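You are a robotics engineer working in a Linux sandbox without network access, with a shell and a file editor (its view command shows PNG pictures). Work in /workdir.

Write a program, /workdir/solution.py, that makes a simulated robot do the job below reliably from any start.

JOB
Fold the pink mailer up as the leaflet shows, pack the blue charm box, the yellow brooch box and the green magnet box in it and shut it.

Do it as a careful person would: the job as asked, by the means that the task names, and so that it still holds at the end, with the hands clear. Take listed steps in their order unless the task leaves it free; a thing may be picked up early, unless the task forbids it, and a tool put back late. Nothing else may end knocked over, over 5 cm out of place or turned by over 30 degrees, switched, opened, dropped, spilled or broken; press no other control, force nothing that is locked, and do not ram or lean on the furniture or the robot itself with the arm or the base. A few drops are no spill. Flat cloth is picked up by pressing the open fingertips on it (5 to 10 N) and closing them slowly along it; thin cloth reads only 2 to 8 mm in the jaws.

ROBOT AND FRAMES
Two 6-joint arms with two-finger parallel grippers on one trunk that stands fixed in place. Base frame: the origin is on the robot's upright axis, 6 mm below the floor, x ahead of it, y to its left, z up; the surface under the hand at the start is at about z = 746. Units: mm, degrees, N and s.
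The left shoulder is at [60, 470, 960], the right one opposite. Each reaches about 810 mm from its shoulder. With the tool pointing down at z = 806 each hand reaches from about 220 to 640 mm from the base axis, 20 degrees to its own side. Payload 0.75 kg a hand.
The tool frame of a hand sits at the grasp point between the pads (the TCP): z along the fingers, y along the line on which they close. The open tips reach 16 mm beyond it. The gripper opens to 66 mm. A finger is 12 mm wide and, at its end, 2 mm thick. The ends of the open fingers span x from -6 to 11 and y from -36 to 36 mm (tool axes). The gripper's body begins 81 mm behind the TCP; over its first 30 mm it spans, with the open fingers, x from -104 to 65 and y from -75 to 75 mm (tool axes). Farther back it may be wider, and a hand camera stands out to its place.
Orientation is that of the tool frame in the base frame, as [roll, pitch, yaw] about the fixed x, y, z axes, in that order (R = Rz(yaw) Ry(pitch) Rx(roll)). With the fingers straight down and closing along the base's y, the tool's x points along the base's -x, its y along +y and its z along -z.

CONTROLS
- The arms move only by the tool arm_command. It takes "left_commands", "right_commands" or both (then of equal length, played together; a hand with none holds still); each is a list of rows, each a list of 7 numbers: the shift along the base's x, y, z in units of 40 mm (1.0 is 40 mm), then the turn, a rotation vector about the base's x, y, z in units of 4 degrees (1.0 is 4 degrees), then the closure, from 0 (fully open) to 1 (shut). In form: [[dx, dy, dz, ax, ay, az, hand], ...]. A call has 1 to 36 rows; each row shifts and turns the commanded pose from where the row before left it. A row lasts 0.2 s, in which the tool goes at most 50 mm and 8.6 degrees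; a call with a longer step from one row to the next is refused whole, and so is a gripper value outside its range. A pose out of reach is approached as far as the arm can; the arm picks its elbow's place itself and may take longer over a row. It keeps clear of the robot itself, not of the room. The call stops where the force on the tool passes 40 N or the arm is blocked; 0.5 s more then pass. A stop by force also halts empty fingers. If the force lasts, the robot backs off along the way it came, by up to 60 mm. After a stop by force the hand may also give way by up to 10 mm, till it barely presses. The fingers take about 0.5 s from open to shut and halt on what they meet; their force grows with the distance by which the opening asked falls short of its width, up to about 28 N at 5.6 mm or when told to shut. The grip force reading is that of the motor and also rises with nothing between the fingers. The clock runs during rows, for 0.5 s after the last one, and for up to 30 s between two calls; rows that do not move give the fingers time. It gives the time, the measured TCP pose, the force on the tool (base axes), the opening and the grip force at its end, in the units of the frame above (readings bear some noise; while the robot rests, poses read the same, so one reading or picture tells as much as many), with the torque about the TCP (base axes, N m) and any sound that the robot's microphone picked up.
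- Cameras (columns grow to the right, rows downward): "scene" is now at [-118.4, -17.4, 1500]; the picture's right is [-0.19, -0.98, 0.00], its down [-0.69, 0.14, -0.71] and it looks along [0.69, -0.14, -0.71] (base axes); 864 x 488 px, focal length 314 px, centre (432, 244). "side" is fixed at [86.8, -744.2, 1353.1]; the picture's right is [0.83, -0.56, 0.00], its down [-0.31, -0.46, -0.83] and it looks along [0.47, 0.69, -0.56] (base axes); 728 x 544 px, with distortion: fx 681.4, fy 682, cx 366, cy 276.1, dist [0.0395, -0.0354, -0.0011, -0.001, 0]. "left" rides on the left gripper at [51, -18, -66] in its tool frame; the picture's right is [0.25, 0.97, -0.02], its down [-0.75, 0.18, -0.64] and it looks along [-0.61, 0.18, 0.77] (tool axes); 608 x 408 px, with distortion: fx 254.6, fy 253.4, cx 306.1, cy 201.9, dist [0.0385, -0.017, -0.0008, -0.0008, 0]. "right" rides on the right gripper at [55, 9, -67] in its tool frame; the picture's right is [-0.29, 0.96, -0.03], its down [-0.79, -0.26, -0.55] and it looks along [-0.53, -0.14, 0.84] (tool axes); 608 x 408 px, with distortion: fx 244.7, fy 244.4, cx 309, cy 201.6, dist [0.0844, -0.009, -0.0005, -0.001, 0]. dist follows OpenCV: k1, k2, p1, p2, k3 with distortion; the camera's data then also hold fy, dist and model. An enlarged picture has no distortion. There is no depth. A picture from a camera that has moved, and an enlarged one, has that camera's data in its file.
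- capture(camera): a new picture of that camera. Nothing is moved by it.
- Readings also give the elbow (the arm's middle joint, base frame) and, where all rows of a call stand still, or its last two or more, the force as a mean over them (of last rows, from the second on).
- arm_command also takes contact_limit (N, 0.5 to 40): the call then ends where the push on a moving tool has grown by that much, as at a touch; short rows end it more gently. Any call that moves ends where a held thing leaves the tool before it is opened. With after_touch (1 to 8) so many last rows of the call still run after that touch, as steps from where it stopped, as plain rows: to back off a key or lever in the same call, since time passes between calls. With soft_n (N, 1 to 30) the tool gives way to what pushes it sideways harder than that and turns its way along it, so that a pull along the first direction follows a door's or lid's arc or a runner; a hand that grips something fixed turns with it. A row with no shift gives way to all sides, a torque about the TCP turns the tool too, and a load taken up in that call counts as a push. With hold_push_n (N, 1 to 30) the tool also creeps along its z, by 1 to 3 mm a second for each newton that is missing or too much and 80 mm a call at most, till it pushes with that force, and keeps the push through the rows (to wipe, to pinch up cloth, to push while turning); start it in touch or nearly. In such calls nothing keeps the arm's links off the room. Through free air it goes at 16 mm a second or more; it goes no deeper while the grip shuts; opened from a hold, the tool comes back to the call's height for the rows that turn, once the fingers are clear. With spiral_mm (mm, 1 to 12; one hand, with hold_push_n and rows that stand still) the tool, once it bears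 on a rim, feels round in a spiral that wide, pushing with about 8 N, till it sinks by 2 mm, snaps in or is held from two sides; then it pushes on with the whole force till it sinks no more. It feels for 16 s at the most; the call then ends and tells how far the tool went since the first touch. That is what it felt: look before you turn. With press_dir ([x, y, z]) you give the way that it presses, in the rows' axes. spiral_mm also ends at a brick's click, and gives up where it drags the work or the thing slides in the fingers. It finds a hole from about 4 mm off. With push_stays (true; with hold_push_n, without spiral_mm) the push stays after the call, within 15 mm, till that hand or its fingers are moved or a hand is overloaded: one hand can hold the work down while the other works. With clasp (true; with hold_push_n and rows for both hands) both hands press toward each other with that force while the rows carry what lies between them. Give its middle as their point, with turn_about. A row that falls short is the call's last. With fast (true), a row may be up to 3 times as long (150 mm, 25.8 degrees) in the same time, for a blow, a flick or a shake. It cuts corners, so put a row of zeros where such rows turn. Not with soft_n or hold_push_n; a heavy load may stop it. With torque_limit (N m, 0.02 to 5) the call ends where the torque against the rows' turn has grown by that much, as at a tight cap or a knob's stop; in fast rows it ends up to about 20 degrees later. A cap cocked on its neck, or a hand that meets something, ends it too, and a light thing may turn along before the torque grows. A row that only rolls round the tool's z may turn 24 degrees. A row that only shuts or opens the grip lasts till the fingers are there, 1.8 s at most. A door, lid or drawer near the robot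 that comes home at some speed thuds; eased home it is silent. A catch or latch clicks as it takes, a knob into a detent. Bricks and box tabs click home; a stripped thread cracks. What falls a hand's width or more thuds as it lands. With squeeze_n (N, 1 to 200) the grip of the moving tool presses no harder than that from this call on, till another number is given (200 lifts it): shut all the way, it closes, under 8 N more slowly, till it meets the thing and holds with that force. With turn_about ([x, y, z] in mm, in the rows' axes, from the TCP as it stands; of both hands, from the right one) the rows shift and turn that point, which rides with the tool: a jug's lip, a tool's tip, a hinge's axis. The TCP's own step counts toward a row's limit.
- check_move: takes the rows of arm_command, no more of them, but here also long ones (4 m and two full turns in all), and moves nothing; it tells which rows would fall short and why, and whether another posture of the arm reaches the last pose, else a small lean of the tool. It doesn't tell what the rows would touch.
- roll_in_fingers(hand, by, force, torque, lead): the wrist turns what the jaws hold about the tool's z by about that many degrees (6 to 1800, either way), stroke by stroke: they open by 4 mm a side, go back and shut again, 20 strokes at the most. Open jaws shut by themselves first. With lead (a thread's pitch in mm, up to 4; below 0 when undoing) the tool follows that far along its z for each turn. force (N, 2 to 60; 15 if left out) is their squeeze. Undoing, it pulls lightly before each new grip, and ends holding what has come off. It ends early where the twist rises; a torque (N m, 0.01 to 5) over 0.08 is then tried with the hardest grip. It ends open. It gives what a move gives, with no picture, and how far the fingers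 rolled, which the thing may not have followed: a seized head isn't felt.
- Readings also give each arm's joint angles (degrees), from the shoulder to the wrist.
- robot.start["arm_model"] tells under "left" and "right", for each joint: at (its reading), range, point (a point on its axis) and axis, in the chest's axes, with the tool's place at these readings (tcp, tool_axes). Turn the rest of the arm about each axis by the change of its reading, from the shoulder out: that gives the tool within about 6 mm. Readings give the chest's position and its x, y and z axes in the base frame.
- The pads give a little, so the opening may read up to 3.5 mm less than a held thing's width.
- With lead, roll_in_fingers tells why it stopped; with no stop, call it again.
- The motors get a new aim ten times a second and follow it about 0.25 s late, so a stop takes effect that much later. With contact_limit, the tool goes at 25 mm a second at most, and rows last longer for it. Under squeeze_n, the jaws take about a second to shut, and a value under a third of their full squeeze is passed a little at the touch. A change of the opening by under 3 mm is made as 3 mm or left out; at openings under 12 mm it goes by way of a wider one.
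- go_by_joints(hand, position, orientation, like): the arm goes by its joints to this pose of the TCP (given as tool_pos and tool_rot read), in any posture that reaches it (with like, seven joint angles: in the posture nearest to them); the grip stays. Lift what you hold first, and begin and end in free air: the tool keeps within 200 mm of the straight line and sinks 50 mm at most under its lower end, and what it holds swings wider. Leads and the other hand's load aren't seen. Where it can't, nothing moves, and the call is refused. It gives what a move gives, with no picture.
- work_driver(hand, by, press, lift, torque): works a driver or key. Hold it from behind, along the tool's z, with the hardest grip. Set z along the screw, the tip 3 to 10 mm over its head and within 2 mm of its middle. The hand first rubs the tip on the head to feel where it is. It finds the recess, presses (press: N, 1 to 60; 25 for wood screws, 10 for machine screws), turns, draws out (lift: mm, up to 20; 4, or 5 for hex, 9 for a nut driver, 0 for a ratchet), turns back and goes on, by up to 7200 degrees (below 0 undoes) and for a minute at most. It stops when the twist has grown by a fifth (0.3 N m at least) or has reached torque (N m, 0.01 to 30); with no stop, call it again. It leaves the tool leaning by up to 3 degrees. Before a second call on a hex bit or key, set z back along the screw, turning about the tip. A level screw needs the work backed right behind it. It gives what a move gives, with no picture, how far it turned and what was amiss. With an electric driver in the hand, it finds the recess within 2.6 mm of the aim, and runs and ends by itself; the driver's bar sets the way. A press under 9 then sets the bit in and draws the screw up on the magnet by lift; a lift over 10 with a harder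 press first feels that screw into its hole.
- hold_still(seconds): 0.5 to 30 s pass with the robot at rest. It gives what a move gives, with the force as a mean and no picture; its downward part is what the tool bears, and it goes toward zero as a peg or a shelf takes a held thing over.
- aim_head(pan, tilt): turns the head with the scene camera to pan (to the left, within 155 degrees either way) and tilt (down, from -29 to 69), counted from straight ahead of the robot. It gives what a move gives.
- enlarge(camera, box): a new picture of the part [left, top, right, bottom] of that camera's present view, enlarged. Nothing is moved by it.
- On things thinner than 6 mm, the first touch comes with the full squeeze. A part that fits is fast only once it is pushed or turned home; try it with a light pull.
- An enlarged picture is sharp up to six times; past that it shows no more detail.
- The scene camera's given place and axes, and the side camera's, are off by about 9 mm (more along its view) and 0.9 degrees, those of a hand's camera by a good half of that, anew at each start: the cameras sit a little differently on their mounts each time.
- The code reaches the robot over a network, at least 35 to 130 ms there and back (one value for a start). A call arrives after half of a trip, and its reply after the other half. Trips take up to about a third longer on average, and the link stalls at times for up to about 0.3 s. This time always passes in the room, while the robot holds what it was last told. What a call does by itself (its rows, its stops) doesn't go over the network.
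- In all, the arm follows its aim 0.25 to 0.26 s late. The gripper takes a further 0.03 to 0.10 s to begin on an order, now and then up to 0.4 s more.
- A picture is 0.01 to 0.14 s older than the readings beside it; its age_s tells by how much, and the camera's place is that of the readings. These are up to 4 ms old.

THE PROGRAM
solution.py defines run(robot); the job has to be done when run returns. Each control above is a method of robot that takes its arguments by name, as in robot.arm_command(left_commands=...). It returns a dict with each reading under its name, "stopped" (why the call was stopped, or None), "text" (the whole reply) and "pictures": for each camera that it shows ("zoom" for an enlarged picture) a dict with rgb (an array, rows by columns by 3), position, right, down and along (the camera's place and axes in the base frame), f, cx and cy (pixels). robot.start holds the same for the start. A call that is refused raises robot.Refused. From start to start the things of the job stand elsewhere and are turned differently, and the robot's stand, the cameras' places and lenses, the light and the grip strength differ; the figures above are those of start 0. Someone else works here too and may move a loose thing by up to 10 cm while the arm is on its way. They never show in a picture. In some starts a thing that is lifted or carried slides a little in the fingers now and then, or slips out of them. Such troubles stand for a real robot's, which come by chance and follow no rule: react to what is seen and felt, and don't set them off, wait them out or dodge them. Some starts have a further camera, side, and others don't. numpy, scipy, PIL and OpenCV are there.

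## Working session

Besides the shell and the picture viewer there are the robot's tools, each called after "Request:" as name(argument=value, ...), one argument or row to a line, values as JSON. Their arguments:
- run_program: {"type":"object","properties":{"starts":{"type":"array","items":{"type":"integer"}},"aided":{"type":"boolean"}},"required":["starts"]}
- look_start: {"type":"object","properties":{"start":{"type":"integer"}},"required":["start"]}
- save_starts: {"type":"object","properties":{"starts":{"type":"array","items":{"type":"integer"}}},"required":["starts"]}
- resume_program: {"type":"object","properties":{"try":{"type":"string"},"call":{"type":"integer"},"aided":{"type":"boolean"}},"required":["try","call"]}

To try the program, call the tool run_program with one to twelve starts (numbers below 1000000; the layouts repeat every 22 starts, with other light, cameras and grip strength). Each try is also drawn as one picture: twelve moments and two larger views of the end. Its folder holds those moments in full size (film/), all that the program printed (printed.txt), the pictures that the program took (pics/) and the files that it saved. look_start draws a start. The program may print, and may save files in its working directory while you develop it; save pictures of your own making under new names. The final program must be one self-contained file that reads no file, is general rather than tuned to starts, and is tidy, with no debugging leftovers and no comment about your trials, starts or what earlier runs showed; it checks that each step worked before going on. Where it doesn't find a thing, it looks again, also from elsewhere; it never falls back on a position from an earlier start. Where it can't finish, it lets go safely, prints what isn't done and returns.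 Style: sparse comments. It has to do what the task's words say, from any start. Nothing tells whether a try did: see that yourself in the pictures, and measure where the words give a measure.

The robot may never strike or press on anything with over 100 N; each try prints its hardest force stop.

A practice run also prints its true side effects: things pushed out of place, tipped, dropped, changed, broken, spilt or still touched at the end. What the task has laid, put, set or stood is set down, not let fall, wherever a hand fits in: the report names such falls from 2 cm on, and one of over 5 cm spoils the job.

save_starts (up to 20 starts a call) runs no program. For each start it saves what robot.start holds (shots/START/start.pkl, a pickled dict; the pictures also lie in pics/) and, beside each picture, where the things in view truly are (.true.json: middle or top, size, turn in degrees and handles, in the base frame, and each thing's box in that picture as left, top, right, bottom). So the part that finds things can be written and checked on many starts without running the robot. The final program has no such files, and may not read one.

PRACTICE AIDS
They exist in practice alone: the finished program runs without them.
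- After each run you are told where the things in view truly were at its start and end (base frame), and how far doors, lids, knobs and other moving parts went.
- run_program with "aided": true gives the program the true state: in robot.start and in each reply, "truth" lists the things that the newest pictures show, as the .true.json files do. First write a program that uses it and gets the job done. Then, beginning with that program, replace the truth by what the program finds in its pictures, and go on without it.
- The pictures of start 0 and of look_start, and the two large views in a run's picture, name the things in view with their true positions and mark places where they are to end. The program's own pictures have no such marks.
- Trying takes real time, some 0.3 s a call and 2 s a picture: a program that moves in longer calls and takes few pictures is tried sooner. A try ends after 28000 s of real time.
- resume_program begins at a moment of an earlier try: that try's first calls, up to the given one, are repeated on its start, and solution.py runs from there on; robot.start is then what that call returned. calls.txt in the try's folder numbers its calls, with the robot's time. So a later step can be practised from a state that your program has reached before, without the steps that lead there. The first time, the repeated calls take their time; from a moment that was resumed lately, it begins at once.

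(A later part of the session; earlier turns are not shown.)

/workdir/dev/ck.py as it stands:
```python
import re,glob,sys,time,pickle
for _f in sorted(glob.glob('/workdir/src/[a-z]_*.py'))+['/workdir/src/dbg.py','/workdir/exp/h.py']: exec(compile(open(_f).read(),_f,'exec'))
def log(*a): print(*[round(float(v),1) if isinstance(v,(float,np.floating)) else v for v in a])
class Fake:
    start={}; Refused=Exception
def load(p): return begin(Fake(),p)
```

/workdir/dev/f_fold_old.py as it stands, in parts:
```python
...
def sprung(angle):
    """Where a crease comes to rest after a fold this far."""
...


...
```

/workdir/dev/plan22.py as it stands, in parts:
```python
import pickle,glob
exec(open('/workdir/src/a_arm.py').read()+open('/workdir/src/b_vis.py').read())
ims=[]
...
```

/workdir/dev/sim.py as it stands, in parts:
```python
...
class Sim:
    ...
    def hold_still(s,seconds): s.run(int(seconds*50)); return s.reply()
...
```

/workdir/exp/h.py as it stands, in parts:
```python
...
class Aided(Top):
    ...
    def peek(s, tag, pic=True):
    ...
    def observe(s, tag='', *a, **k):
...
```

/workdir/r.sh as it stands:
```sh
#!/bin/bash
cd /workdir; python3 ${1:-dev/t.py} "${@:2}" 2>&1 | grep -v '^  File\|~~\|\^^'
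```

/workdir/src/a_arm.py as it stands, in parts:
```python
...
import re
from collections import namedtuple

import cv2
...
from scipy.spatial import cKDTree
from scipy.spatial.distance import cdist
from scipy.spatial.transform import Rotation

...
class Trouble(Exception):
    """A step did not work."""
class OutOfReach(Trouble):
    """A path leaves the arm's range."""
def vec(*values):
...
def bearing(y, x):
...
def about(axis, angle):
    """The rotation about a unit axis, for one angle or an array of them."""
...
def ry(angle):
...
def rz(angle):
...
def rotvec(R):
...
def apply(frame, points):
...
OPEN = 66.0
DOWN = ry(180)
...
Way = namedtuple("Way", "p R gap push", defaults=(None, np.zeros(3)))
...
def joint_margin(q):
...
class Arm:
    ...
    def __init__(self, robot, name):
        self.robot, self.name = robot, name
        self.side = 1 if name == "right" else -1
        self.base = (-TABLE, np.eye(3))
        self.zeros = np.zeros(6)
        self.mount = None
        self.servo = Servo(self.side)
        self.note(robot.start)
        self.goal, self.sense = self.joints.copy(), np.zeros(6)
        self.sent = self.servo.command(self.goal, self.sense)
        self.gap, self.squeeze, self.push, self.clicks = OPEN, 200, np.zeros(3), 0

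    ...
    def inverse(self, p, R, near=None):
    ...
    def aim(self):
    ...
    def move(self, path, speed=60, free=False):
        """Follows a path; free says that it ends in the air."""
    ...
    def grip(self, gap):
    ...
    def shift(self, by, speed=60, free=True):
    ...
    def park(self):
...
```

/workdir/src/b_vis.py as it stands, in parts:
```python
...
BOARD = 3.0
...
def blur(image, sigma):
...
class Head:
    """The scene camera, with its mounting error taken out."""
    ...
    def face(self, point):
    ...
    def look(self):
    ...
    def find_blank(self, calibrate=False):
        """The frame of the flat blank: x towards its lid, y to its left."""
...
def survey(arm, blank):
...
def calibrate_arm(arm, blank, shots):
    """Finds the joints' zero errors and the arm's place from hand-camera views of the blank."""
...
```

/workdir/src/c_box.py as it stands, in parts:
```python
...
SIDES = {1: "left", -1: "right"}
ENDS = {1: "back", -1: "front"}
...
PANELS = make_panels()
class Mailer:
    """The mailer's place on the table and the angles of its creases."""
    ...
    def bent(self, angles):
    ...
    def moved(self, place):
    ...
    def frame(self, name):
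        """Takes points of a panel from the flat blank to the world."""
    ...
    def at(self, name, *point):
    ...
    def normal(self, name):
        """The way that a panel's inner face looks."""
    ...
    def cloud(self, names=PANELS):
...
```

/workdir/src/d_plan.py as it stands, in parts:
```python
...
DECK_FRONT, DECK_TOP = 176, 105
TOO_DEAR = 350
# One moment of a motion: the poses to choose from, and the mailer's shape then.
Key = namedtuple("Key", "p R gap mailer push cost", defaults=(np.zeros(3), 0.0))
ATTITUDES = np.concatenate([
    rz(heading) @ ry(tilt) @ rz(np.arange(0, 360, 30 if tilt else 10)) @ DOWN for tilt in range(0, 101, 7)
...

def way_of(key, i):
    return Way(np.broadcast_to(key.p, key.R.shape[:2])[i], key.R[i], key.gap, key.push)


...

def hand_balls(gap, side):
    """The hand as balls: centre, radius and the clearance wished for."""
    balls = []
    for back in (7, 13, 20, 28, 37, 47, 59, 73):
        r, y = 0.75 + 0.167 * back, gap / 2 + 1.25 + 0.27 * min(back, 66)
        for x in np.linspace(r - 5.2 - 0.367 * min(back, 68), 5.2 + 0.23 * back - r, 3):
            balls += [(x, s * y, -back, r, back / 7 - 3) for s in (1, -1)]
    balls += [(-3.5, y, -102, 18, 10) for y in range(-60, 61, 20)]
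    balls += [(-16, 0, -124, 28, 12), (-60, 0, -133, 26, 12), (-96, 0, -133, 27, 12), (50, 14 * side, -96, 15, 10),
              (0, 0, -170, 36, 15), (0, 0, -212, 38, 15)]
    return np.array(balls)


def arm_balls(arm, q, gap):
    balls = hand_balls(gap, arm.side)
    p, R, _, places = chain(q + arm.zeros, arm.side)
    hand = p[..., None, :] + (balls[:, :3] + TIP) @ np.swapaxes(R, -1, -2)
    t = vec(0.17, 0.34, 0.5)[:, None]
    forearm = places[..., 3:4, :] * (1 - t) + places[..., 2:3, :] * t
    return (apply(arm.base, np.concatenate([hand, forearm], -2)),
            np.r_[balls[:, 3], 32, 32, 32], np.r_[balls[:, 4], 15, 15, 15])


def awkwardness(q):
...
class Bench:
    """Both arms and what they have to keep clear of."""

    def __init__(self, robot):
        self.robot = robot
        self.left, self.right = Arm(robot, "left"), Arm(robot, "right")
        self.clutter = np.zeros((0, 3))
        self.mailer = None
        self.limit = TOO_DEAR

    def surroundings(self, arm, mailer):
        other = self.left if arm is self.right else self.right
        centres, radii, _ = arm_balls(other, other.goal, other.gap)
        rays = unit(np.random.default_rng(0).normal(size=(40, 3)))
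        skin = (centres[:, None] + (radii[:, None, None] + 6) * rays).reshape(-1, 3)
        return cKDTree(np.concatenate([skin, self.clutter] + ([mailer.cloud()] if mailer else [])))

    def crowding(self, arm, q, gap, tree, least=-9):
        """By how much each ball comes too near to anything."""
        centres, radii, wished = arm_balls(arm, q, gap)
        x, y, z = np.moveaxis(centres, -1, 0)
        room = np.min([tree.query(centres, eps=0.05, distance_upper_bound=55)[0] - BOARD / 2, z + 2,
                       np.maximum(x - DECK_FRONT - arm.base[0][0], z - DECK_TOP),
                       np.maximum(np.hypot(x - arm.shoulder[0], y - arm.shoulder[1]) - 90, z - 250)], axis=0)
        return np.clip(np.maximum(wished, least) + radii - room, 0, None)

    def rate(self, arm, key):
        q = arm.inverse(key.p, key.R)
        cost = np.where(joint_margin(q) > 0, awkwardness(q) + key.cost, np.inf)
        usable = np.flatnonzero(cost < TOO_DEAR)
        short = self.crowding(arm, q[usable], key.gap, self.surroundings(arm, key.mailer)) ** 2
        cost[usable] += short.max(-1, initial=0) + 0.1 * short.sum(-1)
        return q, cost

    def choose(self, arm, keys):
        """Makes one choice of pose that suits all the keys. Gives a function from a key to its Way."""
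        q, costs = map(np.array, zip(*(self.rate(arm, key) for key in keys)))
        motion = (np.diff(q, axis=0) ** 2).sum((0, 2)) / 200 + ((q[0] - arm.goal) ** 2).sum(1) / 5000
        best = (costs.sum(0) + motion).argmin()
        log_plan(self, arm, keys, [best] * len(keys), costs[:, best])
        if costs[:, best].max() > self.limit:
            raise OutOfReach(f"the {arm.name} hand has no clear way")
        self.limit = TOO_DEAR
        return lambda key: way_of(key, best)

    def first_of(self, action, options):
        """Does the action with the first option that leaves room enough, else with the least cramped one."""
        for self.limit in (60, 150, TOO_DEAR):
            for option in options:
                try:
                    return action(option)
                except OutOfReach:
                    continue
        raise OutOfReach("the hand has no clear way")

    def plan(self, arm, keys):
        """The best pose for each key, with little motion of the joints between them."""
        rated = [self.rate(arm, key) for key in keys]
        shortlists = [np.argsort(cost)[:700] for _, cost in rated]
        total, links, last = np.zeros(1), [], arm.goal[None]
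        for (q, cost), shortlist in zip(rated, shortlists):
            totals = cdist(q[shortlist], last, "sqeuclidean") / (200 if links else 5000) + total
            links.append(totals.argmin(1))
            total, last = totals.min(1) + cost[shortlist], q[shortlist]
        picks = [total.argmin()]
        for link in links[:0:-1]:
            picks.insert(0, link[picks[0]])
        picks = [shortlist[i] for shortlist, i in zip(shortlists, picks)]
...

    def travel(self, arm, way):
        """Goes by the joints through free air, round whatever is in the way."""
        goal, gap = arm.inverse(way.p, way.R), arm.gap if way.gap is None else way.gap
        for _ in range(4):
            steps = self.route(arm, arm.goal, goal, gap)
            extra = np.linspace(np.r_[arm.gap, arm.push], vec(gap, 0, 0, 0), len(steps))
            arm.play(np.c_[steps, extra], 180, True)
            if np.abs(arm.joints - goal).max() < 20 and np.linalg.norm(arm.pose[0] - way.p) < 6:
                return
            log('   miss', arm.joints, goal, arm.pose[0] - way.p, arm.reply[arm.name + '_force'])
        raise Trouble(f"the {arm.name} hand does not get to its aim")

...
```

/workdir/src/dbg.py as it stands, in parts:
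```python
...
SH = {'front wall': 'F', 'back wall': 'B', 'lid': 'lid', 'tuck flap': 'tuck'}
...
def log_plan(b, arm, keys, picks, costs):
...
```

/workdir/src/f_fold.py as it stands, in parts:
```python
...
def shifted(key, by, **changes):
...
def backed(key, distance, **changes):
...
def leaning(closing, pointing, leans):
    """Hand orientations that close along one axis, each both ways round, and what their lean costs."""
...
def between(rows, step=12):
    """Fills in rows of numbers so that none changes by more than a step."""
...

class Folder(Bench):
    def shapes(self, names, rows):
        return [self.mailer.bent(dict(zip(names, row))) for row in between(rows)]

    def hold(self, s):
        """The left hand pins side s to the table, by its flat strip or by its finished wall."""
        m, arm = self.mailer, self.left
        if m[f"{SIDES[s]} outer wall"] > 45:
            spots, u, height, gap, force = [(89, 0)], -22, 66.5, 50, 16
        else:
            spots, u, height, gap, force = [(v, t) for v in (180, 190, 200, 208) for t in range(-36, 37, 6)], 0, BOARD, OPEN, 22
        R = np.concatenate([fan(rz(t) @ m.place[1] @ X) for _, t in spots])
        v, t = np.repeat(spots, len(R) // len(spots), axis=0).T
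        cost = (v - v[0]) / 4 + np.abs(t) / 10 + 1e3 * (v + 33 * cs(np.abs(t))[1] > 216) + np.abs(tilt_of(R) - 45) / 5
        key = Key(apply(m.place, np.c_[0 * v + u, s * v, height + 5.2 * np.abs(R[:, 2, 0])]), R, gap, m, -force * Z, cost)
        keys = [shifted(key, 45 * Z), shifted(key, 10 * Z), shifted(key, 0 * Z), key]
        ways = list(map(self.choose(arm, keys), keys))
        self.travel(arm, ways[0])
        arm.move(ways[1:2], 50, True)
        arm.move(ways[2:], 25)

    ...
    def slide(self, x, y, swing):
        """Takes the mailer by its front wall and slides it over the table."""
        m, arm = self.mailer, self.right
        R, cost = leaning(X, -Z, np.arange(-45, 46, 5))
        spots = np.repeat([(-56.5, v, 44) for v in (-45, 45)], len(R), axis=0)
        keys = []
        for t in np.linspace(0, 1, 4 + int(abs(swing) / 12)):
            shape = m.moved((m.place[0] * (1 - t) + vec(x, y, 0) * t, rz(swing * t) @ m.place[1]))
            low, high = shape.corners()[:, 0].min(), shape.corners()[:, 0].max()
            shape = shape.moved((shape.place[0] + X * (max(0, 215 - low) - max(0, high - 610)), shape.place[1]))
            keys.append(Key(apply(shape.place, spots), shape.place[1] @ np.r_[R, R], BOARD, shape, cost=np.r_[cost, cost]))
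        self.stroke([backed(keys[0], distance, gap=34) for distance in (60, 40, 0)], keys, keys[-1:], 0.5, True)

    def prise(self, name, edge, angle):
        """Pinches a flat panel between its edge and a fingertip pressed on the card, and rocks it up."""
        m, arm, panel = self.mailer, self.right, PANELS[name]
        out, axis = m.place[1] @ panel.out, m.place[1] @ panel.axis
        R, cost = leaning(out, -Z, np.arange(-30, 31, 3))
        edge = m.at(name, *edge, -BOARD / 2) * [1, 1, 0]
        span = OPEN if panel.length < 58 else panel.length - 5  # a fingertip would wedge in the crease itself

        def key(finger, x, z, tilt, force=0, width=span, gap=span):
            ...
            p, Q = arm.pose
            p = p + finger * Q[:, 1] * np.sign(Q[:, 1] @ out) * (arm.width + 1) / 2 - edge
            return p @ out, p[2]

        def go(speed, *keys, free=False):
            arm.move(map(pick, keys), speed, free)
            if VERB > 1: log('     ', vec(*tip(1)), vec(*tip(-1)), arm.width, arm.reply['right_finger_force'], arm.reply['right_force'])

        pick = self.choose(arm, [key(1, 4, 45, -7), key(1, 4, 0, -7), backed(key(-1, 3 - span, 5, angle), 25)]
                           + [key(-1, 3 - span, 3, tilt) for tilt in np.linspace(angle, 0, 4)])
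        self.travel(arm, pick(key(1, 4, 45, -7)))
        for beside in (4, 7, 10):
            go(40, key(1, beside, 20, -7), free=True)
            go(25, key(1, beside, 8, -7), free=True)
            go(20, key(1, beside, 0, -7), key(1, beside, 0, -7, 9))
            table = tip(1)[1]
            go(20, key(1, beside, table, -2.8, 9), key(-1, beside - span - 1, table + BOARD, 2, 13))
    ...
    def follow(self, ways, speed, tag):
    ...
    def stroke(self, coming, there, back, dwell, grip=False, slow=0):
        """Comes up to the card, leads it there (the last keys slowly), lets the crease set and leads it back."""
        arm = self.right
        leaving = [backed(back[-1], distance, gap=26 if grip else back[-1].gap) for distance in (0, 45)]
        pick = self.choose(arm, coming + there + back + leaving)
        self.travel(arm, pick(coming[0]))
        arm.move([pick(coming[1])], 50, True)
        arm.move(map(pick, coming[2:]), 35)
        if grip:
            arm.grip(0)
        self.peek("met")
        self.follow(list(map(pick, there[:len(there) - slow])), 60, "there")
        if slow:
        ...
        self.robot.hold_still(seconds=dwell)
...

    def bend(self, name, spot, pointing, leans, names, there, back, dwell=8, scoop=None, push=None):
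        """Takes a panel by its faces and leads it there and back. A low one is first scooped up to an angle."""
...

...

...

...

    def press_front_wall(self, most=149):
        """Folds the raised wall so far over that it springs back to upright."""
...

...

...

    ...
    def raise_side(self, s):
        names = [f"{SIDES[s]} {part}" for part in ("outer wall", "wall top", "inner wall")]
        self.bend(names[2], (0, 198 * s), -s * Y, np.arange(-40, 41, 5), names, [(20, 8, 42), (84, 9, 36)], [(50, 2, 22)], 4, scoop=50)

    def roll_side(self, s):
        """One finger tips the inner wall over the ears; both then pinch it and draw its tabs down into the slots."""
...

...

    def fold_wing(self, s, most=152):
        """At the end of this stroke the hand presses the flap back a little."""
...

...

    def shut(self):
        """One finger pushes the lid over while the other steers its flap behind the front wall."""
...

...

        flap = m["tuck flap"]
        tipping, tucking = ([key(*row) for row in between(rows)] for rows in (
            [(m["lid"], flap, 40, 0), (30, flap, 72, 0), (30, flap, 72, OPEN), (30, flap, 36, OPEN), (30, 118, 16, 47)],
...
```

View /workdir/pics/s.png

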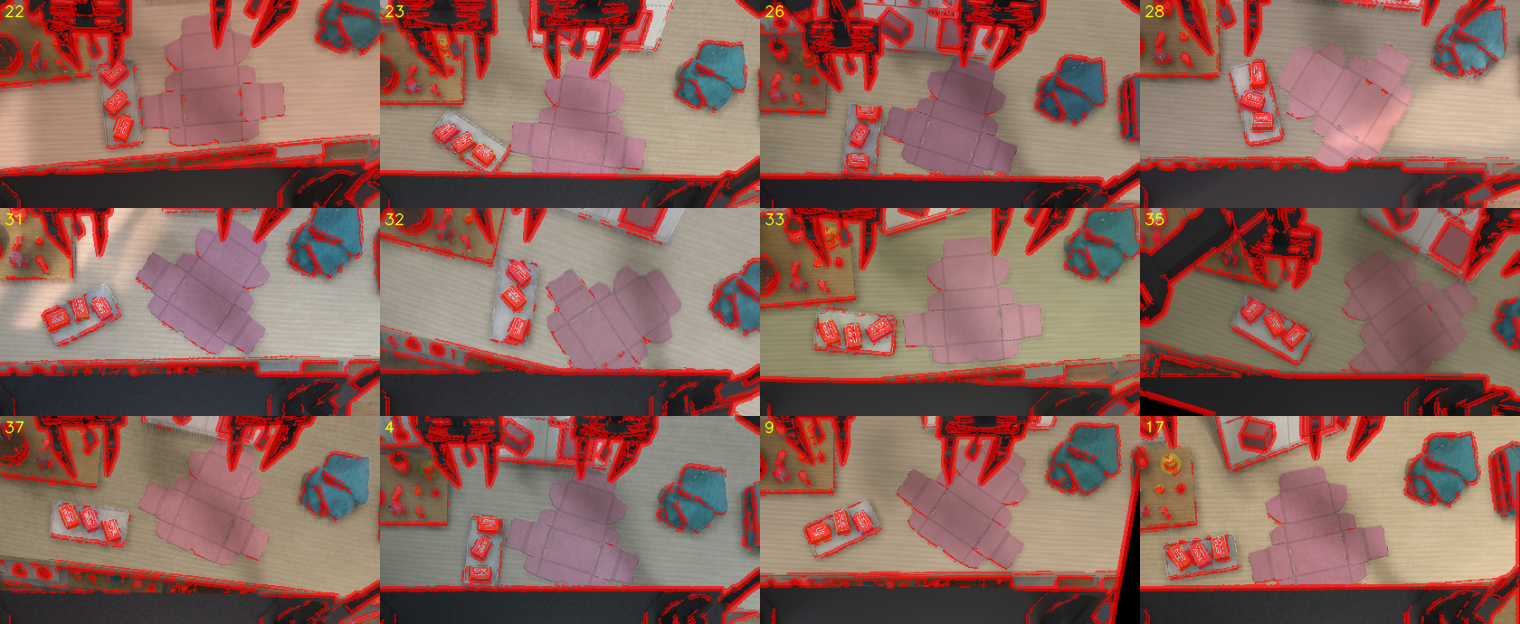

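```bash
cd /workdir && cat dev/loc.py; grep -n "def run" -A22 runs/009_start0/solution.py 2>/dev/null | head -40; ls runs/009_start0 | head -20
```

```text
import re,glob,sys,time,pickle
sys.path.insert(0,'/workdir/dev')
for _f in sorted(glob.glob('/workdir/src/[a-z]_*.py'))+['/workdir/src/dbg.py']: exec(compile(open(_f).read(),_f,'exec'))
from sim import Sim,LAY
def log(*a): print(*[round(float(v),1) if isinstance(v,(float,np.floating)) else v for v in a])
Servo.command=lambda s,q,sense: chain(q,s.side)[:2]
Servo.learn=lambda *a: None
Top=globals().get('Job',Folder)
class Loc(Top):
    quiet=False
    def __init__(s,place,angles={},**kw):
        inv={v:k for k,v in SH.items()}
        Bench.__init__(s,Sim(globals(),place,{inv.get(k,k):v for k,v in angles.items()},**kw)); s.robot.every=.4; s.mailer=s.robot.state()
    def peek(s,tag):
        if not s.quiet: log(f'{s.robot.d.time:.0f}s',tag,show(s.robot.state()),'|',re.sub(r'Lf-?1>Linner \d+,? ?','',s.robot.contacts()))
    def observe(s,tag='',*a,**k):
        s.peek(tag); s.mailer=s.robot.state(); return s.mailer
    def tl(s,t0=0,t1=1e9,k=1):
        for f in [f for f in s.robot.film if t0<=f[0]<=t1][::k]: print(f'     {f[0]:.1f}',show(f[3]))
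635:def run(robot):
636-    robot = Rec(robot)
637-    L, R = Arm(robot, 'left'), Arm(robot, 'right'); head = Head(robot)
638-    old = Servo.learn
639-    def learn(s, q, sense, reached):
640-        p, Q = chain(q, s.side)[:2]; log('  err', p - reached[0], rotvec(Q @ reached[1].T)); old(s, q, sense, reached)
641-    Servo.learn = learn
642-    L.park(); R.park()
643-    head.face(vec(400, -150, 0))
644-    blank = head.find_blank(True); log(blank[0], rotvec(blank[1]), truth(robot), head.error[0], rotvec(head.error[1]))
645-    for a in (L, R):
646-        calibrate_arm(a, blank, survey(a, blank)); a.park(); log((a.servo.state*10))
647-    save(robot, 'cal', (L, R, head, blank, View(robot.start['pictures']['side'])))
cal.pkl
calls.txt
film
film.png
log.txt
pics
printed.txt
solution.py
```

```bash
cd /workdir && cp src/f_fold.py dev/f_fold_v4.py && cp src/d_plan.py dev/d_plan_v4.py && python3 - <<'E'
s=open('src/a_arm.py').read()
s=s.replace("from collections import namedtuple\n","from collections import Counter, namedtuple\nfrom copy import copy\n").replace("from scipy.spatial.distance import cdist\n","")
s=s.replace("self.gap, self.squeeze, self.push, self.clicks = OPEN, 200, np.zeros(3), 0","self.gap, self.squeeze, self.push = OPEN, 200, np.zeros(3)\n        self.clicks, self.loaded = 0, False")
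open('src/a_arm.py','w').write(s)

s=open('src/d_plan.py').read()
i,j=s.index('ATTITUDES = '),s.index('def way_of')
s=s[:i]+'''Price = namedtuple("Price", "cost joints gap")


class Clutter:
    """How far each spot of the table lies from the sharp edges of the things on it."""
    CORNER, STEP, SHAPE, HEIGHT = vec(60, -900), 3, (260, 520), 18

    def __init__(self, view, ignored):
        level = np.log(view.plan(self.CORNER, self.SHAPE, self.STEP, 0) + 20)
        edges = np.abs(blur(level, 0.8) - blur(level, 2)).mean(axis=2)
        marks, eye = np.uint8(edges > np.clip(3 * np.median(edges), 0.024, 0.036)), view.frame[0]
        for points in ignored:
            hull = cv2.convexHull(self.cells(eye + (points - eye) * eye[2] / (eye[2] - points[:, 2:]))[:, ::-1].copy())
            cv2.polylines(cv2.fillConvexPoly(marks, hull, 0), [hull], True, 0, 7)
        _, labels, stats, _ = cv2.connectedComponentsWithStats(marks)
        marks &= stats[labels, cv2.CC_STAT_AREA] > 25
        self.map = cv2.distanceTransform(1 - marks, cv2.DIST_L2, 3) * self.STEP

    def cells(self, points):
        return np.int32(np.clip((points[..., :2] - self.CORNER) / self.STEP + 0.5, 0, np.subtract(self.SHAPE, 1)))

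    def room(self, points):
        cells = self.cells(points)
        return np.hypot(self.map[cells[..., 0], cells[..., 1]], np.clip(points[..., 2] - self.HEIGHT, 0, None))


'''+s[j:]
s=s.replace("def hand_balls(gap, side):","def hand_balls(arm, gap):").replace("14 * side","14 * arm.side").replace("    return np.array(balls)\n","    return np.array(balls + [(x, 0, -4, 24, 10) for x in (-20, 20) if arm.loaded])\n").replace("hand_balls(gap, arm.side)","hand_balls(arm, gap)")
s=s.replace('''    """Both arms and what they have to keep clear of."""
''','''    """Both arms and what they have to keep clear of.

    An action is a generator: it first yields the Price of its motion, and moves only when it is resumed.
    """
''')
s=s.replace('''        self.clutter = np.zeros((0, 3))
        self.mailer = None
        self.limit = TOO_DEAR
''','''        self.clutter = self.mailer = self.held = None
''').replace("np.concatenate([skin, self.clutter] + ([mailer.cloud()] if mailer else []))","np.r_[skin, mailer.cloud()], balanced_tree=False")
s=s.replace("- BOARD / 2, z + 2,\n","- BOARD / 2,\n                       z + 2, self.clutter.room(centres),\n")
i,j=s.index('    def rate(self'),s.index('    def travel')
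s=s[:i]+'''    def choose(self, arm, keys):
        """Makes one choice of pose that suits all the keys. Returns a function from a key to its Way."""
        q = np.array([arm.inverse(key.p, key.R) for key in keys])
        costs = np.where(joint_margin(q) > 0, awkwardness(q) + keys[0].cost, np.inf)
        for t in np.argsort(np.arange(len(keys)) % 5):
            usable = np.flatnonzero(costs.max(0) < TOO_DEAR)
            if len(usable):
                short = self.crowding(arm, q[t, usable], keys[t].gap, self.surroundings(arm, keys[t].mailer)) ** 2
                costs[t, usable] += short.max(-1) + 0.1 * short.sum(-1)
        motion = (np.diff(q, axis=0) ** 2).sum((0, 2)) / 200 + ((q[0] - arm.goal) ** 2).sum(1) / 5000
        best = (costs.sum(0) + motion + 1e6 * (costs.max(0) >= TOO_DEAR)).argmin()
        yield Price(costs[:, best].max(), q[-1, best], keys[-1].gap)
        log_plan(self, arm, keys, [best] * len(keys), costs[:, best])
        return lambda key: way_of(key, best)

    @staticmethod
    def cheapest(actions):
        """The first of these actions that has ample room, else the least cramped one; and its price."""
        priced = []
        for action in actions:
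            price = next(action)
            priced.append((price.cost + 15 * len(priced), action, price))
            if price.cost < AMPLE:
                break
        return min(priced, key=lambda entry: entry[0])[1:]

    def do(self, *actions):
        action, price = self.cheapest(actions)
        if price.cost >= TOO_DEAR:
            raise OutOfReach("the hand has no clear way")
        next(action, None)

'''+s[j:]
s=s.replace("TOO_DEAR = 350","AMPLE, TOO_DEAR = 70, 350")
open('src/d_plan.py','w').write(s)

s=open('src/f_fold.py').read()
def sub(a,b,new):
    global s
    i=s.index(a); j=s.index(b,i) if b else len(s); s=s[:i]+new+s[j:]
s=s.replace("pick = self.choose(","pick = yield from self.choose(").replace("        self.stroke(","        yield from self.stroke(")
sub('        ways = list(map(self.choose(arm, keys), keys))','    def prise','''        ways = list(map((yield from self.choose(arm, keys)), keys))
        self.approach(arm, ways[0])
        arm.move(ways[1:2], 50, True)
        self.held = s
        arm.move(ways[2:], 25)

    def approach(self, arm, way):
        self.travel(arm, way)

    def rest(self, arm):
        self.travel(arm, Way(vec(330, -480 * arm.side, 250), DOWN, OPEN))

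    def let_go(self):
        if self.held:
            self.held = None
            self.left.shift(50 * Z)
            self.rest(self.left)

    def blocked(self, shape, shifts):
        """How badly the mailer would run into other things when shifted by each of these."""
        low = shape.cloud()[::5]
        room = self.clutter.room(low[low[:, 2] < 30] + shifts[:, None])
        return (np.clip(1 - room / 12, 0, None) ** 2).sum(-1)

    def track(self, goal, swing):
        """The mailer's shapes on its way over the table, round the other things."""
        p, Q = self.mailer.place
        detours = np.mgrid[-120:121:10, -160:161:10, 0:1].reshape(3, -1).T
        shapes, detour = [self.mailer], np.zeros(3)
        for t in np.linspace(0, 1, 4 + int(abs(swing) / 12))[1:]:
            shape = self.mailer.moved((p + (goal - p) * t, rz(swing * t) @ Q))
            cost = self.blocked(shape, detours) + ((detours - detour) ** 2 + detours ** 2).sum(1) / 4000
            detour = detours[cost.argmin()] * (t < 1)
            shapes.append(shape.moved((shape.place[0] + detour, shape.place[1])))
        return shapes

    def drag(self, goal, swing):
        """Slides the flat blank with both fingertips pressed on one of its small panels."""
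        arm, (R, cost) = self.right, leaning(X, -Z, np.arange(-40, 41, 5))
        spots = [(0, -126, 0), (0, -192, 2), (178, -106, 8), (0, 126, 4), (178, 106, 12)]
        u, v, extra = np.repeat(spots, len(R), axis=0).T
        R, cost = np.tile(R, (len(spots), 1, 1)), np.tile(cost, len(spots)) * 4 + extra
        tips = np.c_[u, v, BOARD + 5.2 * np.abs(R[:, 2, 0])]
        keys = [Key(apply(m.place, tips), m.place[1] @ R, OPEN, m, -15 * Z, cost) for m in self.track(goal, swing)]
        keys = [shifted(keys[0], z * Z) for z in (45, 10, 0)] + keys + [shifted(keys[-1], z * Z) for z in (0, 45)]
        ways = list(map((yield from self.choose(arm, keys)), keys))
        self.approach(arm, ways[0])
        arm.move(ways[1:2], 50, True)
        arm.move(ways[2:], 35)

    def slide(self, goal, swing):
        """Takes the mailer by its front wall and slides it over the table."""
        R, cost = leaning(X, -Z, np.arange(-45, 46, 5))
        spots = np.repeat([(-56.5, v, 44) for v in (-45, 45)], len(R), axis=0)
        keys = [Key(apply(m.place, spots), m.place[1] @ np.r_[R, R], BOARD, m, cost=np.r_[cost, cost])
                for m in self.track(goal, swing)]
        yield from self.stroke([backed(keys[0], d, gap=34) for d in (60, 40, 0)], keys, keys[-1:], 0.5, True)

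''')
s=s.replace("self.travel(arm, pick(coming[0]))","self.approach(arm, pick(coming[0]))")
sub('    def bend(','    def press_front_wall','''    def bend(self, name, spot, pointing, leans, names, there, back, dwell=8, scoop=0, push=None):
        """Takes a panel by its faces and leads it there and back. A low one is first scooped up to an angle."""
        m, panel = self.mailer, PANELS[name]
        R, cost = leaning(Z, pointing, leans)
        edge = m.at(name, *spot, 0) + (panel.length - (vec(*spot, 0) - panel.origin) @ panel.out) * m.outward(name)
        low = scoop and m[name] < scoop and edge[2] < 90
        gap = 40 if low else 34

        def key(shape):
            return Key(shape.at(name, *spot, 0), shape.frame(name)[1] @ R, BOARD, shape, cost=cost)

        keys = list(map(key, self.shapes(names, [[scoop if low and n == name else m[n] for n in names]] + there)))
        first = keys[0]
        coming = [backed(first, distance, gap=gap) for distance in (60, 40, 0)]
        if low:
            out, under = m.place[1] @ panel.out, min(edge[2], 20)
            raised = shifted(first, first.mailer.normal(name) * (gap - BOARD) / 2, gap=gap)
            outside = edge + 9 * out + (2.5 - under + 5.2 * np.abs(first.R[:, 2, :1])) * Z
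            beside = shifted(raised, outside - first.p, mailer=m)
            coming = [shifted(beside, 35 * Z), shifted(beside, 10 * Z), beside,
                      shifted(beside, -(9 + under) * out), raised, first]
        if push:
            keys = [k._replace(push=-np.interp(k.mailer[names[0]], *push) * Z) for k in keys]
        back = list(map(key, self.shapes(names, there[-1:] + back)))
        yield from self.stroke(coming, keys, back, dwell, True, 2 * bool(push))

    def raise_front_wall(self, v):
        return self.bend("front wall", (-101, v), X, np.arange(-40, 41, 5), ["front wall"], [[128]], [[80]], 3, 70)

''')
sub('    def press_front_wall','    def roll_side','''    def press_front_wall(self, v, most):
        """Folds the raised wall so far over that it springs back to upright."""
        name = "front wall"
        R = self.mailer.place[1] @ np.concatenate([
            about(X, lean) @ ry(-tilt) @ rz(np.arange(0, 360, 30)) @ DOWN
            for lean in range(-30, 31, 15) for tilt in range(10, 61, 10)])

        def key(shape, clear=0):
            n = shape.normal(name)
            p = shape.at(name, -109, v, -BOARD / 2 - clear) - (np.abs(n @ R) @ vec(5.2, 2, 0))[:, None] * n
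            return Key(p, R, 0, shape, -np.interp(shape[name], [125, 150], [0, 9]) * Z)

        yield from self.stroke([key(self.mailer, clear) for clear in (30, 12, 0)],
                               list(map(key, self.shapes([name], [self.mailer[name], most - 9, most]))),
                               [key(shape, 4) for shape in self.shapes([name], [most - 6, 86])], 7, slow=2)

    def fold_back_wall(self, most):
        """Leads the back wall by the lid, which is bent back out of the way by it."""
        names = ["back wall", "lid", "right lid wing"]
        rows = [(10, 14, 45), (45, 18, 45), (75, 8, 10), (105, -25, 0), (140, -70, 0), (most, 68 - most, 0)]
        return self.bend(names[2], (182, -106), Y, np.arange(-40, 41, 5), names,
                         [row for row in rows if row[0] > self.mailer[names[0]]], [(125, -70, -5), (96, -50, -8)],
                         7, 45, ([95, 115, 150], [2, 7, 10]))

    def fold_ear(self, s, end, most):
        names = [f"{ENDS[end]} wall", f"{SIDES[s]} {ENDS[end]} ear"]
        ear = self.mailer[names[1]]
        return self.bend(names[1], (98 * end, 124 * s), -end * X, s * end * np.arange(-30, 86, 5), names,
                         [(90, min(most, ear + 20)), (90, most)], [(92, sprung(ear, most))], 8 if most > 90 else 3)

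    def raise_side(self, s):
        names = side_panels(s)
        return self.bend(names[2], (0, 198 * s), -s * Y, np.arange(-40, 41, 5), names,
                         [(max(20, self.mailer[names[0]]), 8, 42), (84, 9, 36)], [(50, 2, 22)], 4, 50)

''')
s=s.replace('''        names = [f"{SIDES[s]} {part}" for part in ("outer wall", "wall top", "inner wall")]
        out, clicks = s * m.place[1] @ Y, arm.clicks''','''        names, out, clicks = side_panels(s), s * m.place[1] @ Y, arm.clicks''')
s=s.replace("class Folder(Bench):",'''def sprung(rest, bent):
    """The angle to which a crease springs back."""
    return 0.6 * bent if bent > rest else min(rest, bent + max(12, 0.4 * (rest - bent)))


def side_panels(s):
    return [f"{SIDES[s]} {part}" for part in ("outer wall", "wall top", "inner wall")]


class Folder(Bench):''')
sub('    def fold_wing','    def shut','''    def fold_wing(self, s, most):
        """Towards the end of this stroke the hand presses the flap back."""
        names, flap = [f"{SIDES[s]} lid wing", "tuck flap"], self.mailer["tuck flap"]
        rows = [(angle, flap if angle < 125 else -55) for angle in (min(most, 124), min(most, 126), most)]
        return self.bend(names[0], (192, 120 * s), -X, s * np.arange(15, 61, 5), names,
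                         rows, rows[1::-1] + [(sprung(self.mailer[names[0]], most), flap)])

    def fold_flap(self, s, most):
        return self.bend("tuck flap", (268, 30 * s), -X, s * np.arange(0, 61, 5), ["tuck flap"], [[most]], [[most * 0.6]])

''')
sub('        flap = m["tuck flap"]\n        tipping',None,'''        flap, lid = m["tuck flap"], np.clip(m["lid"], 30, 56)
        tipping, tucking = ([key(*row) for row in between(rows)] for rows in (
            [(m["lid"], flap, 40, 0), (lid, flap, 102 - lid, 0), (lid, flap, 102 - lid, OPEN),
             (lid, flap, 66 - lid, OPEN), (lid, 118, 46 - lid, 46)],
            [(lid + 3, 124, 43 - lid, 41), (60, 124, -14, 41), (68, 116, -12, 41), (70, 100, 26, 41), (90, 90, 8, 41)]))
        keys = [shifted(tipping[0], -d * m.normal("lid") + d * Z / 2) for d in (30, 14)] + tipping + tucking
        away = shifted(keys[-1], 60 * Z)
        pick = yield from self.choose(arm, keys + [away])
        self.travel(arm, pick(keys[0]))
        arm.move([pick(keys[1])], 50, True)
        self.follow(list(map(pick, tipping)), 40, "tip")
        self.mailer = tipping[-1].mailer
        self.let_go()
        self.follow(list(map(pick, tucking)), 40, "tuck")
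        arm.move([pick(keys[-1]._replace(push=-9 * Z))])
        self.robot.hold_still(seconds=10)
        self.mailer = away.mailer
        arm.move([pick(away)], 40)
''')
open('src/f_fold.py','w').write(s+'\n')
E
cat > src/g_pack.py <<'E'
# ---------------------------------------------------------------- packing

ROW = 4  # the boxes lie in a row this far behind the middle of the mailer's bottom


class Packer(Folder):
    def carry(self, arm, name, goal):
        """Takes a box by its long sides and sets it down at the goal."""
        item, (R, cost) = self.items[name], leaning(Y, -Z, np.arange(-42, 43, 7))
        first, last, flip, i = np.array(np.meshgrid([0, -9, 9], [0, -9, 9], [0, 180], range(len(R)))).reshape(4, -1)
        cost = 6 * cost[i] + 3 * (np.abs(first) + np.abs(last))
        width, height = item.size[1], item.size[2] - 11
        take = Key(item.place[0] + height * Z, item.place[1] @ about(X, first) @ R[i], width + 14, self.mailer, cost=cost)
        put = Key(goal[0] + height * Z, goal[1] @ rz(flip) @ about(X, last) @ R[i], width + 6, self.mailer)
        over, above = backed(take, 45), shifted(put, 100 * Z)
        pick = yield from self.choose(arm, [over, take, shifted(take, 45 * Z), above, put])

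        def bear(key, speed, free=True):
            arm.move([pick(key._replace(gap=arm.gap))], speed, free)
            if abs(arm.width - width) > 8:
                raise Trouble(f"the {name} is not between the fingers")

        self.approach(arm, pick(over), name)
        arm.move([pick(backed(take, 22))], 50, True)
        arm.move([pick(take)], 30)
        arm.squeeze = 9
        arm.grip(width - 18)
        self.peek("gripped")
        bear(shifted(take, 12 * Z), 30)
        bear(shifted(take, 45 * Z), 60)
        arm.loaded = True
        self.approach(arm, pick(above._replace(gap=arm.gap)))
        arm.loaded = False
        bear(shifted(put, 12 * Z), 60)
        bear(put._replace(push=-2 * Z), 20, False)
        self.peek("put")
        self.items[name] = item._replace(place=goal)
        arm.squeeze = 200
        arm.grip(arm.width + 7)
        arm.move([pick(above._replace(gap=arm.gap))], 60, True)

    def spread(self, gap):
        """Opens the jaws between two packed boxes, to make room for the third."""
        m, arm, (R, cost) = self.mailer, self.right, leaning(Y, -Z, np.arange(-14, 15, 7))
        key = Key(apply(m.place, (ROW, 0, BOARD + 7)), m.place[1] @ R, 0, m, cost=6 * cost)
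        keys = [shifted(key, 90 * Z), shifted(key, 25 * Z), key, key._replace(gap=gap), shifted(key, 90 * Z, gap=gap)]
        ways = list(map((yield from self.choose(arm, keys)), keys))
        self.approach(arm, ways[0])
        arm.move(ways[1:2], 60, True)
        arm.move(ways[2:4], 30)
        arm.move(ways[4:], 60, True)

    def close_up(self, s, edge, top):
        """Pushes the outer box on side s in to that edge, clear of the lid's wing."""
        m, arm, (R, cost) = self.mailer, self.right, leaning(Y, -Z, np.arange(-14, 15, 7))
        R = m.place[1] @ about(X, 26 * s) @ R
        keys = [Key(apply(m.place, (ROW, s * v, z)), R, 0, m, cost=6 * cost) for v, z in (
            (65, 95), (80, top + 12), (82, top - 5), (edge + 7, top - 5), (edge + 7, top + 12), (65, 95))]
        ways = list(map((yield from self.choose(arm, keys)), keys))
        self.approach(arm, ways[0])
        arm.move(ways[1:2], 60, True)
        arm.move(ways[2:4], 12)
        arm.move(ways[4:], 60, True)


E
cat > src/h_job.py <<'E'
# ---------------------------------------------------------------- the job

# Where the arms reach the mailer best in each stage, and which side of it the left hand holds.
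Stage = namedtuple("Stage", "name x y heading side")
FRONT = Stage("front wall", 410, -245, -15, 1)
BACK = Stage("back wall", 410, -245, -15, 1)
FLANKS = {-1: Stage("right side", 410, -245, -15, 1), 1: Stage("left side", 420, -170, 187, -1)}
LID = Stage("lid's flaps", 430, -175, 176, -1)
PACKING = Stage("packing", 430, -175, 176, None)
SHUTTING = Stage("shutting", 430, -175, 176, -1)
Step = namedtuple("Step", "stage name actions result")


class Job(Packer):
    def __init__(self, robot):
        super().__init__(robot)
        self.head = Head(robot)
        self.items, self.tries, self.stage = {}, Counter(), None

    def prepare(self):
        for arm in (self.left, self.right):
            arm.park()
        self.head.face(vec(400, -150, 0))
        self.mailer = Mailer(self.head.find_blank(True))
        self.map_table()
        self.calibrate(self.right)
        self.settle(FRONT)
        self.calibrate(self.left)

    def calibrate(self, arm):
        calibrate_arm(arm, self.mailer.place, survey(arm, self.mailer.place))
        arm.park()
        self.observe()

    def map_table(self, *ignored):
        self.clutter = Clutter(self.head.look(), [self.mailer.cloud([name]) for name in PANELS] + list(ignored))

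    def approach(self, arm, way, name=None):
        self.travel(arm, way)

    def folding_steps(self):
        """What is still to be folded, in order."""
        m = self.mailer

        def flat(name, *edge):
            return m.at(name, *edge, 0)[2] < 9

        def more(name, first):
            return first + 4 * min(2, self.tries[name])

        spots = (-30, 30, 60)
        if flat("front wall", -119.5, 0):
            yield Step(FRONT, "prise the front wall", [self.prise("front wall", (-119.5, v), 40) for v in spots], {"front wall": 16})
        if m["front wall"] < 55:
            yield Step(FRONT, "raise the front wall", map(self.raise_front_wall, spots), {"front wall": 70})
        if m["front wall"] < 85:
            name = "crease the front wall"
            yield Step(FRONT, name, [self.press_front_wall(v, more(name, 149)) for v in spots], {"front wall": 91})
        if flat("right lid wing", 182, -136.2):
            yield Step(BACK, "prise the lid", [self.prise("right lid wing", (182, -136.2), 36)], {"right lid wing": 15})
        if m["back wall"] < 85:
            name = "fold the back wall"
            yield Step(BACK, name, [self.fold_back_wall(more(name, 154))], {"back wall": 91, "lid": -42, "right lid wing": 5})
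        for s, stage in FLANKS.items():
            outer, top, inner = names = side_panels(s)
            if m[outer] > 80 and m[top] + m[inner] > 165:
                continue
            if flat(inner, 0, 224.3 * s):
                yield Step(stage, f"prise the {inner}", [self.prise(inner, (0, 224.3 * s), 40)], {inner: 16})
            for end in ENDS:
                ear = f"{SIDES[s]} {ENDS[end]} ear"
                name = f"fold the {ear}"
                if not 84 < m[ear] < 97:
                    angles = [77] if m[ear] > 90 else [a for a in (more(name, 152), 80, 60, 40) if a > m[ear] + 40]
                    yield Step(stage, name, [self.fold_ear(s, end, angle) for angle in angles], {ear: 90})
            if m[outer] < 33:
                yield Step(stage, f"raise the {outer}", [self.raise_side(s)], dict(zip(names, (47, 0, 22))))
            yield Step(stage, f"roll the {inner} in", [self.roll_side(s)], dict(zip(names, (90, 80, 100))))
        for s, side in SIDES.items():
            wing = f"{side} lid wing"
            name = f"fold the {wing}"
            if not 84 < m[wing] < 100:
                yield Step(LID, name, [self.fold_wing(s, 79 if m[wing] > 90 else more(name, 155))], {wing: 90, "tuck flap": -12})
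        if m["tuck flap"] < 45:
            yield Step(LID, "fold the tuck flap", [self.fold_flap(s, a) for a in (120, 105) for s in SIDES], {"tuck flap": 70})

    def packing_steps(self):
        return iter(())

    def next_step(self):
        for steps in (self.folding_steps(), self.packing_steps()):
            for step in steps:
                return step
        if self.mailer["lid"] < 87:
            return Step(SHUTTING, "shut the lid", [self.shut()], {"lid": 91, "tuck flap": 88})

    def price_at(self, place, stage, limit=TOO_DEAR):
        """The price of the most cramped of a stage's remaining steps, were the mailer at that place."""
        twin, worst = copy(self), 0
        twin.left, twin.mailer = copy(self.left), self.mailer.moved(place)
        if stage.side and (self.held != stage.side or place is not self.mailer.place):
            worst, twin.left.goal, twin.left.gap = next(twin.hold(stage.side))
        while worst < limit and (step := twin.next_step()) and step.stage is stage and step.result:
            worst = max(worst, self.cheapest(step.actions)[1].cost)
            twin.mailer = twin.mailer.bent(step.result)
        return worst

    def best_place(self, stage):
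        """A free place on the table where the arms have room for a stage."""
        best = (self.price_at(self.mailer.place, stage) - 30, self.mailer.place)
        home, shifts = vec(stage.x, stage.y, 0), np.mgrid[-100:61:10, -150:121:15, 0:1].reshape(3, -1).T
        options, costs = [], []
        for swing in range(-30, 31, 6) if best[0] > AMPLE else ():
            options.extend(shifts + swing * Z)
            costs.extend(20 * self.blocked(self.mailer.moved((home, rz(stage.heading + swing))), shifts))
        if options:
            scaled = np.array(options) / [30, 60, 12]
            ranks = costs + 6 * (scaled ** 2).sum(1)
            for _ in range(14):
                i = ranks.argmin()
                place = (home + options[i] * [1, 1, 0], rz(stage.heading + options[i][2]))
                cost = costs[i] + self.price_at(place, stage, min(TOO_DEAR, best[0] - costs[i]))
                if cost < best[0]:
                    best = (cost, place)
                if best[0] < AMPLE:
                    break
                ranks += 30 * np.exp(-((scaled - scaled[i]) ** 2).sum(1))
        log('  place', stage.name, best[0], best[1][0], bearing(*best[1][1][1::-1, 0]))
        return best[1]

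    def settle(self, stage):
        """Brings the mailer to a good place for a stage."""
        self.rest(self.right)
        if self.held != stage.side:
            self.let_go()
            self.observe()
        p, Q = self.best_place(stage)
        for _ in range(3):
            swing = rotvec(Q @ self.mailer.place[1].T)[2]
            if np.linalg.norm(p - self.mailer.place[0]) < 8 and abs(swing) < 4:
                break
            if self.held:
                self.let_go()
                self.observe()
            shove = self.slide if self.mailer["front wall"] > 75 else self.drag
            self.do(*(shove(p, a) for a in (swing, swing - 360 * np.sign(swing)) if abs(a) < 240))
            self.rest(self.right)
            self.observe()
        self.stage = stage

    def recover(self):
        for arm in (self.right, self.left):
            arm.squeeze, arm.loaded = 200, False
        self.right.grip(min(OPEN, self.right.width + 14))
        self.right.shift(-40 * self.right.aim[1][:, 2])
        self.stage = None

    def work(self):
        while step := self.next_step():
            if self.tries[step.name] > 2:
                raise Trouble(f"could not {step.name}")
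            log('>', step.name)
            try:
                if self.stage is not step.stage:
                    self.settle(step.stage)
                elif self.held != step.stage.side:
                    self.do(self.hold(step.stage.side))
                    self.observe()
                else:
                    self.tries[step.name] += 1
                    self.do(*step.actions)
                    self.observe(step.result)
            except Trouble as trouble:
                log('TROUBLE', trouble)
                self.tries[step.name] += 1
                self.recover()
                self.observe(step.result)


E
cat > dev/scan.py <<'E'
exec(open('/workdir/dev/ck.py').read())
class Fake:
    start=pickle.load(open('/workdir/shots/0/start.pkl','rb'))
class Free:
    def room(s,p): return 999+0*p[...,0]
def fresh():
    J=Job(Fake()); J.clutter=Free()
    for a in (J.left,J.right): a.goal=a.inverse(vec(330,-480*a.side,250),DOWN)
    return J
J=fresh(); INV={v:k for k,v in SH.items()}
def mk(place,angles): return Mailer((vec(*place[:2],0),rz(place[2])),{INV[k]:v for k,v in angles.items()})
ST={FRONT:{},BACK:dict(F=91)}
ST[FLANKS[-1]]=dict(F=91,B=91,lid=-42,Rw=5,Lfe=-25,Lbe=-28,Rfe=-25,Rbe=-28)
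ST[FLANKS[1]]=ST[FLANKS[-1]]|dict(Rfe=90,Rbe=90,Ro=90,Rt=80,Ri=100)
BOX=ST[LID]=ST[FLANKS[1]]|dict(Lfe=90,Lbe=90,Lo=90,Lt=80,Li=100)
ST[SHUTTING]=BOX|dict(Lw=90,Rw=90,tuck=70)
def detail(stage,place):
    J=fresh(); J.mailer=mk(place,ST[stage]); c,J.left.goal,J.left.gap=next(J.hold(stage.side)); out=[c]
    while (s:=J.next_step()) and s.stage is stage:
        out.append(J.cheapest(s.actions)[1].cost); J.mailer=J.mailer.bent(s.result)
    return out
def scan(stage,xs,ys,hs):
    print(stage.name,' '*6,*[f'{h:6d}' for h in hs])
    for x in xs:
        print(x,end='')
        for y in ys:
            print(f' |{y:5d}',*[(lambda o:f'{min(999,max(o)):3.0f}{"habcdefg"[int(np.argmax(o))]}')(detail(stage,(x,y,h))) for h in hs],end='')
        print(flush=True)
E
cat > dev/t.py <<'E'
exec(open('/workdir/dev/scan.py').read())
for st in ST:
    t=time.time(); print(st.name, np.array(detail(st,st[1:4])), round(time.time()-t,1))
E
./r.sh
```

```text
Traceback (most recent call last):
AttributeError: 'Mailer' object has no attribute 'outward'
```

```bash
cd /workdir && python3 - <<'E'
s=open('src/f_fold.py').read()
s=s.replace("edge = m.at(name, *spot, 0) + (panel.length - (vec(*spot, 0) - panel.origin) @ panel.out) * m.outward(name)","edge = m.at(name, *vec(*spot, 0) + (panel.length - (vec(*spot, 0) - panel.origin) @ panel.out) * panel.out)")
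open('src/f_fold.py','w').write(s)
E
cat >> dev/t.py <<'E'
scan(FRONT,(350,380,410,440),(-170,-250,-340),(-30,-15,0,15))
scan(BACK,(350,380,410,440),(-170,-250,-340),(-30,-15,0,15))
E
OMP_NUM_THREADS=1 ./r.sh
```

```text
front wall [ 4.3  0.  11.   0. ] 0.6
back wall [4.3 2.6 0. ] 0.3
right side [ 4.3 91.4 20.3  0.   0.9  4.1] 0.7
left side [0.6 2.7 6.9 1.2 1.8 4. ] 0.6
lid's flaps [ 2.9 83.  18.3  9.4] 0.3
shutting [2.9 9.6] 0.2
front wall           -30    -15      0     15
350 | -170  55b 367b 449a 196b | -250  55b 367b 448a 202b | -340 999h 367b 452a 197b
380 | -170  16b  55b 255b  52b | -250  16b  55b 267b  34b | -340 999h  55b 321b  27a
410 | -170  11b  11b  11b  11b | -250 999h  11b  11b  17b | -340 999h 999h  15b  18b
440 | -170  12h  11b  11b  11b | -250 999h  11b  11b  17b | -340 999h 999h  20h  22b
back wall           -30    -15      0     15
350 | -170   8b   3b   4a   8b | -250  13b   2h   1h  10b | -340 999h  17h   5h 999b
380 | -170   9b   5a  12a 999b | -250  15h   3h   2a 999b | -340 999h  27h   9h 999b
410 | -170   6h  14a  21a 999b | -250 999h   5h   8a 999b | -340 999h 999h 999b 999b
440 | -170  16a  26a  39a 999b | -250 999h  11a  18a 999b | -340 999h 999h 999b 999b
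```

```bash
cd /workdir && cat > dev/t.py <<'E'
exec(open('/workdir/dev/scan.py').read())
if sys.argv[1]=='0':
    scan(FLANKS[-1],(350,380,410,440),(-170,-250,-340),(-30,-15,0,15))
else:
    scan(FLANKS[1],(360,390,420,450),(-60,-130,-180,-230),(165,180,195,210))
    scan(LID,(360,390,420,450),(-60,-130,-180,-230),(150,165,180,195))
    scan(SHUTTING,(360,390,420,450),(-60,-130,-180,-230),(150,165,180,195))
E
export OMP_NUM_THREADS=1; ./r.sh dev/t.py 0 > /tmp/a & ./r.sh dev/t.py 1 > /tmp/b; wait; cat /tmp/a /tmp/b
```

```text
right side           -30    -15      0     15
350 | -170 864e  20b  76a  53a | -250 371e 134a 134a  53a | -340 999h 134a 134a  53a
380 | -170 371e  20b  53a  53a | -250 257b 134a  53a  53a | -340 999h 134a  53a  53a
410 | -170 110e  20b  53a  53a | -250 999h  90a  53a  53a | -340 999h 999h  53a  53a
440 | -170  24e  20b  53a 230b | -250 999h  53a  53a  73b | -340 999h 999h  53a 234b
left side           165    180    195    210
360 |  -60 451b  82b   9b 540d | -130 451b 176b   7b  86d | -180 431b 179b   7b   7b | -230 999h 183b   7b   7b
390 |  -60 245b   8b  20b  86d | -130 451b  16b   7b  86d | -180 390b  18b   7b   9b | -230 999h  15b   7b   7b
420 |  -60 451b  11b  12b  86d | -130 282b   8b  14b  48b | -180 999h   9b   8b  48b | -230 999h  10h   7b  48b
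450 |  -60 335b  50b  48b 999c | -130 999h   9b  48b  48b | -180 999h   7b  48b  48b | -230 999h 999h  11b  48b
lid's flaps           150    165    180    195
360 |  -60 999b 999b 999b  17a | -130 999h 999b 149a 458a | -180 999h  34a 999a 225c | -230 999h 999h 999a 999c
390 |  -60 999b 999b 999b  18b | -130 999h 999b  34a  31b | -180 999h  54b 999a  43b | -230 999h 999h 519a 172c
420 |  -60 999h 999b 999b 107c | -130 999h 999b  68a  58c | -180 999h 999h 149a 239c | -230 999h 999h 141a 183c
450 |  -60 999h 999b 999b  39c | -130 999h 999h  18a 114c | -180 999h 999h  58a 192c | -230 999h 999h 999h 115c
shutting           150    165    180    195
360 |  -60   7a   7a  28a   5a | -130 999h  17a  28a  57a | -180 999h  10a  69a  23a | -230 999h 999h  40a   9a
390 |  -60  15a   7a  28a   7a | -130 999h  17a  28a  55a | -180 999h  10h  56a   8a | -230 999h 999h  32a   6a
420 |  -60 999h   7a  28a  55a | -130 999h  10a  28a  34a | -180 999h 999h  10a  24a | -230 999h 999h  10h  57a
450 |  -60 999h  17a  28a  55a | -130 999h 999h  28a  33a | -180 999h 999h  12a  20a | -230 999h 999h 999h  20a
```

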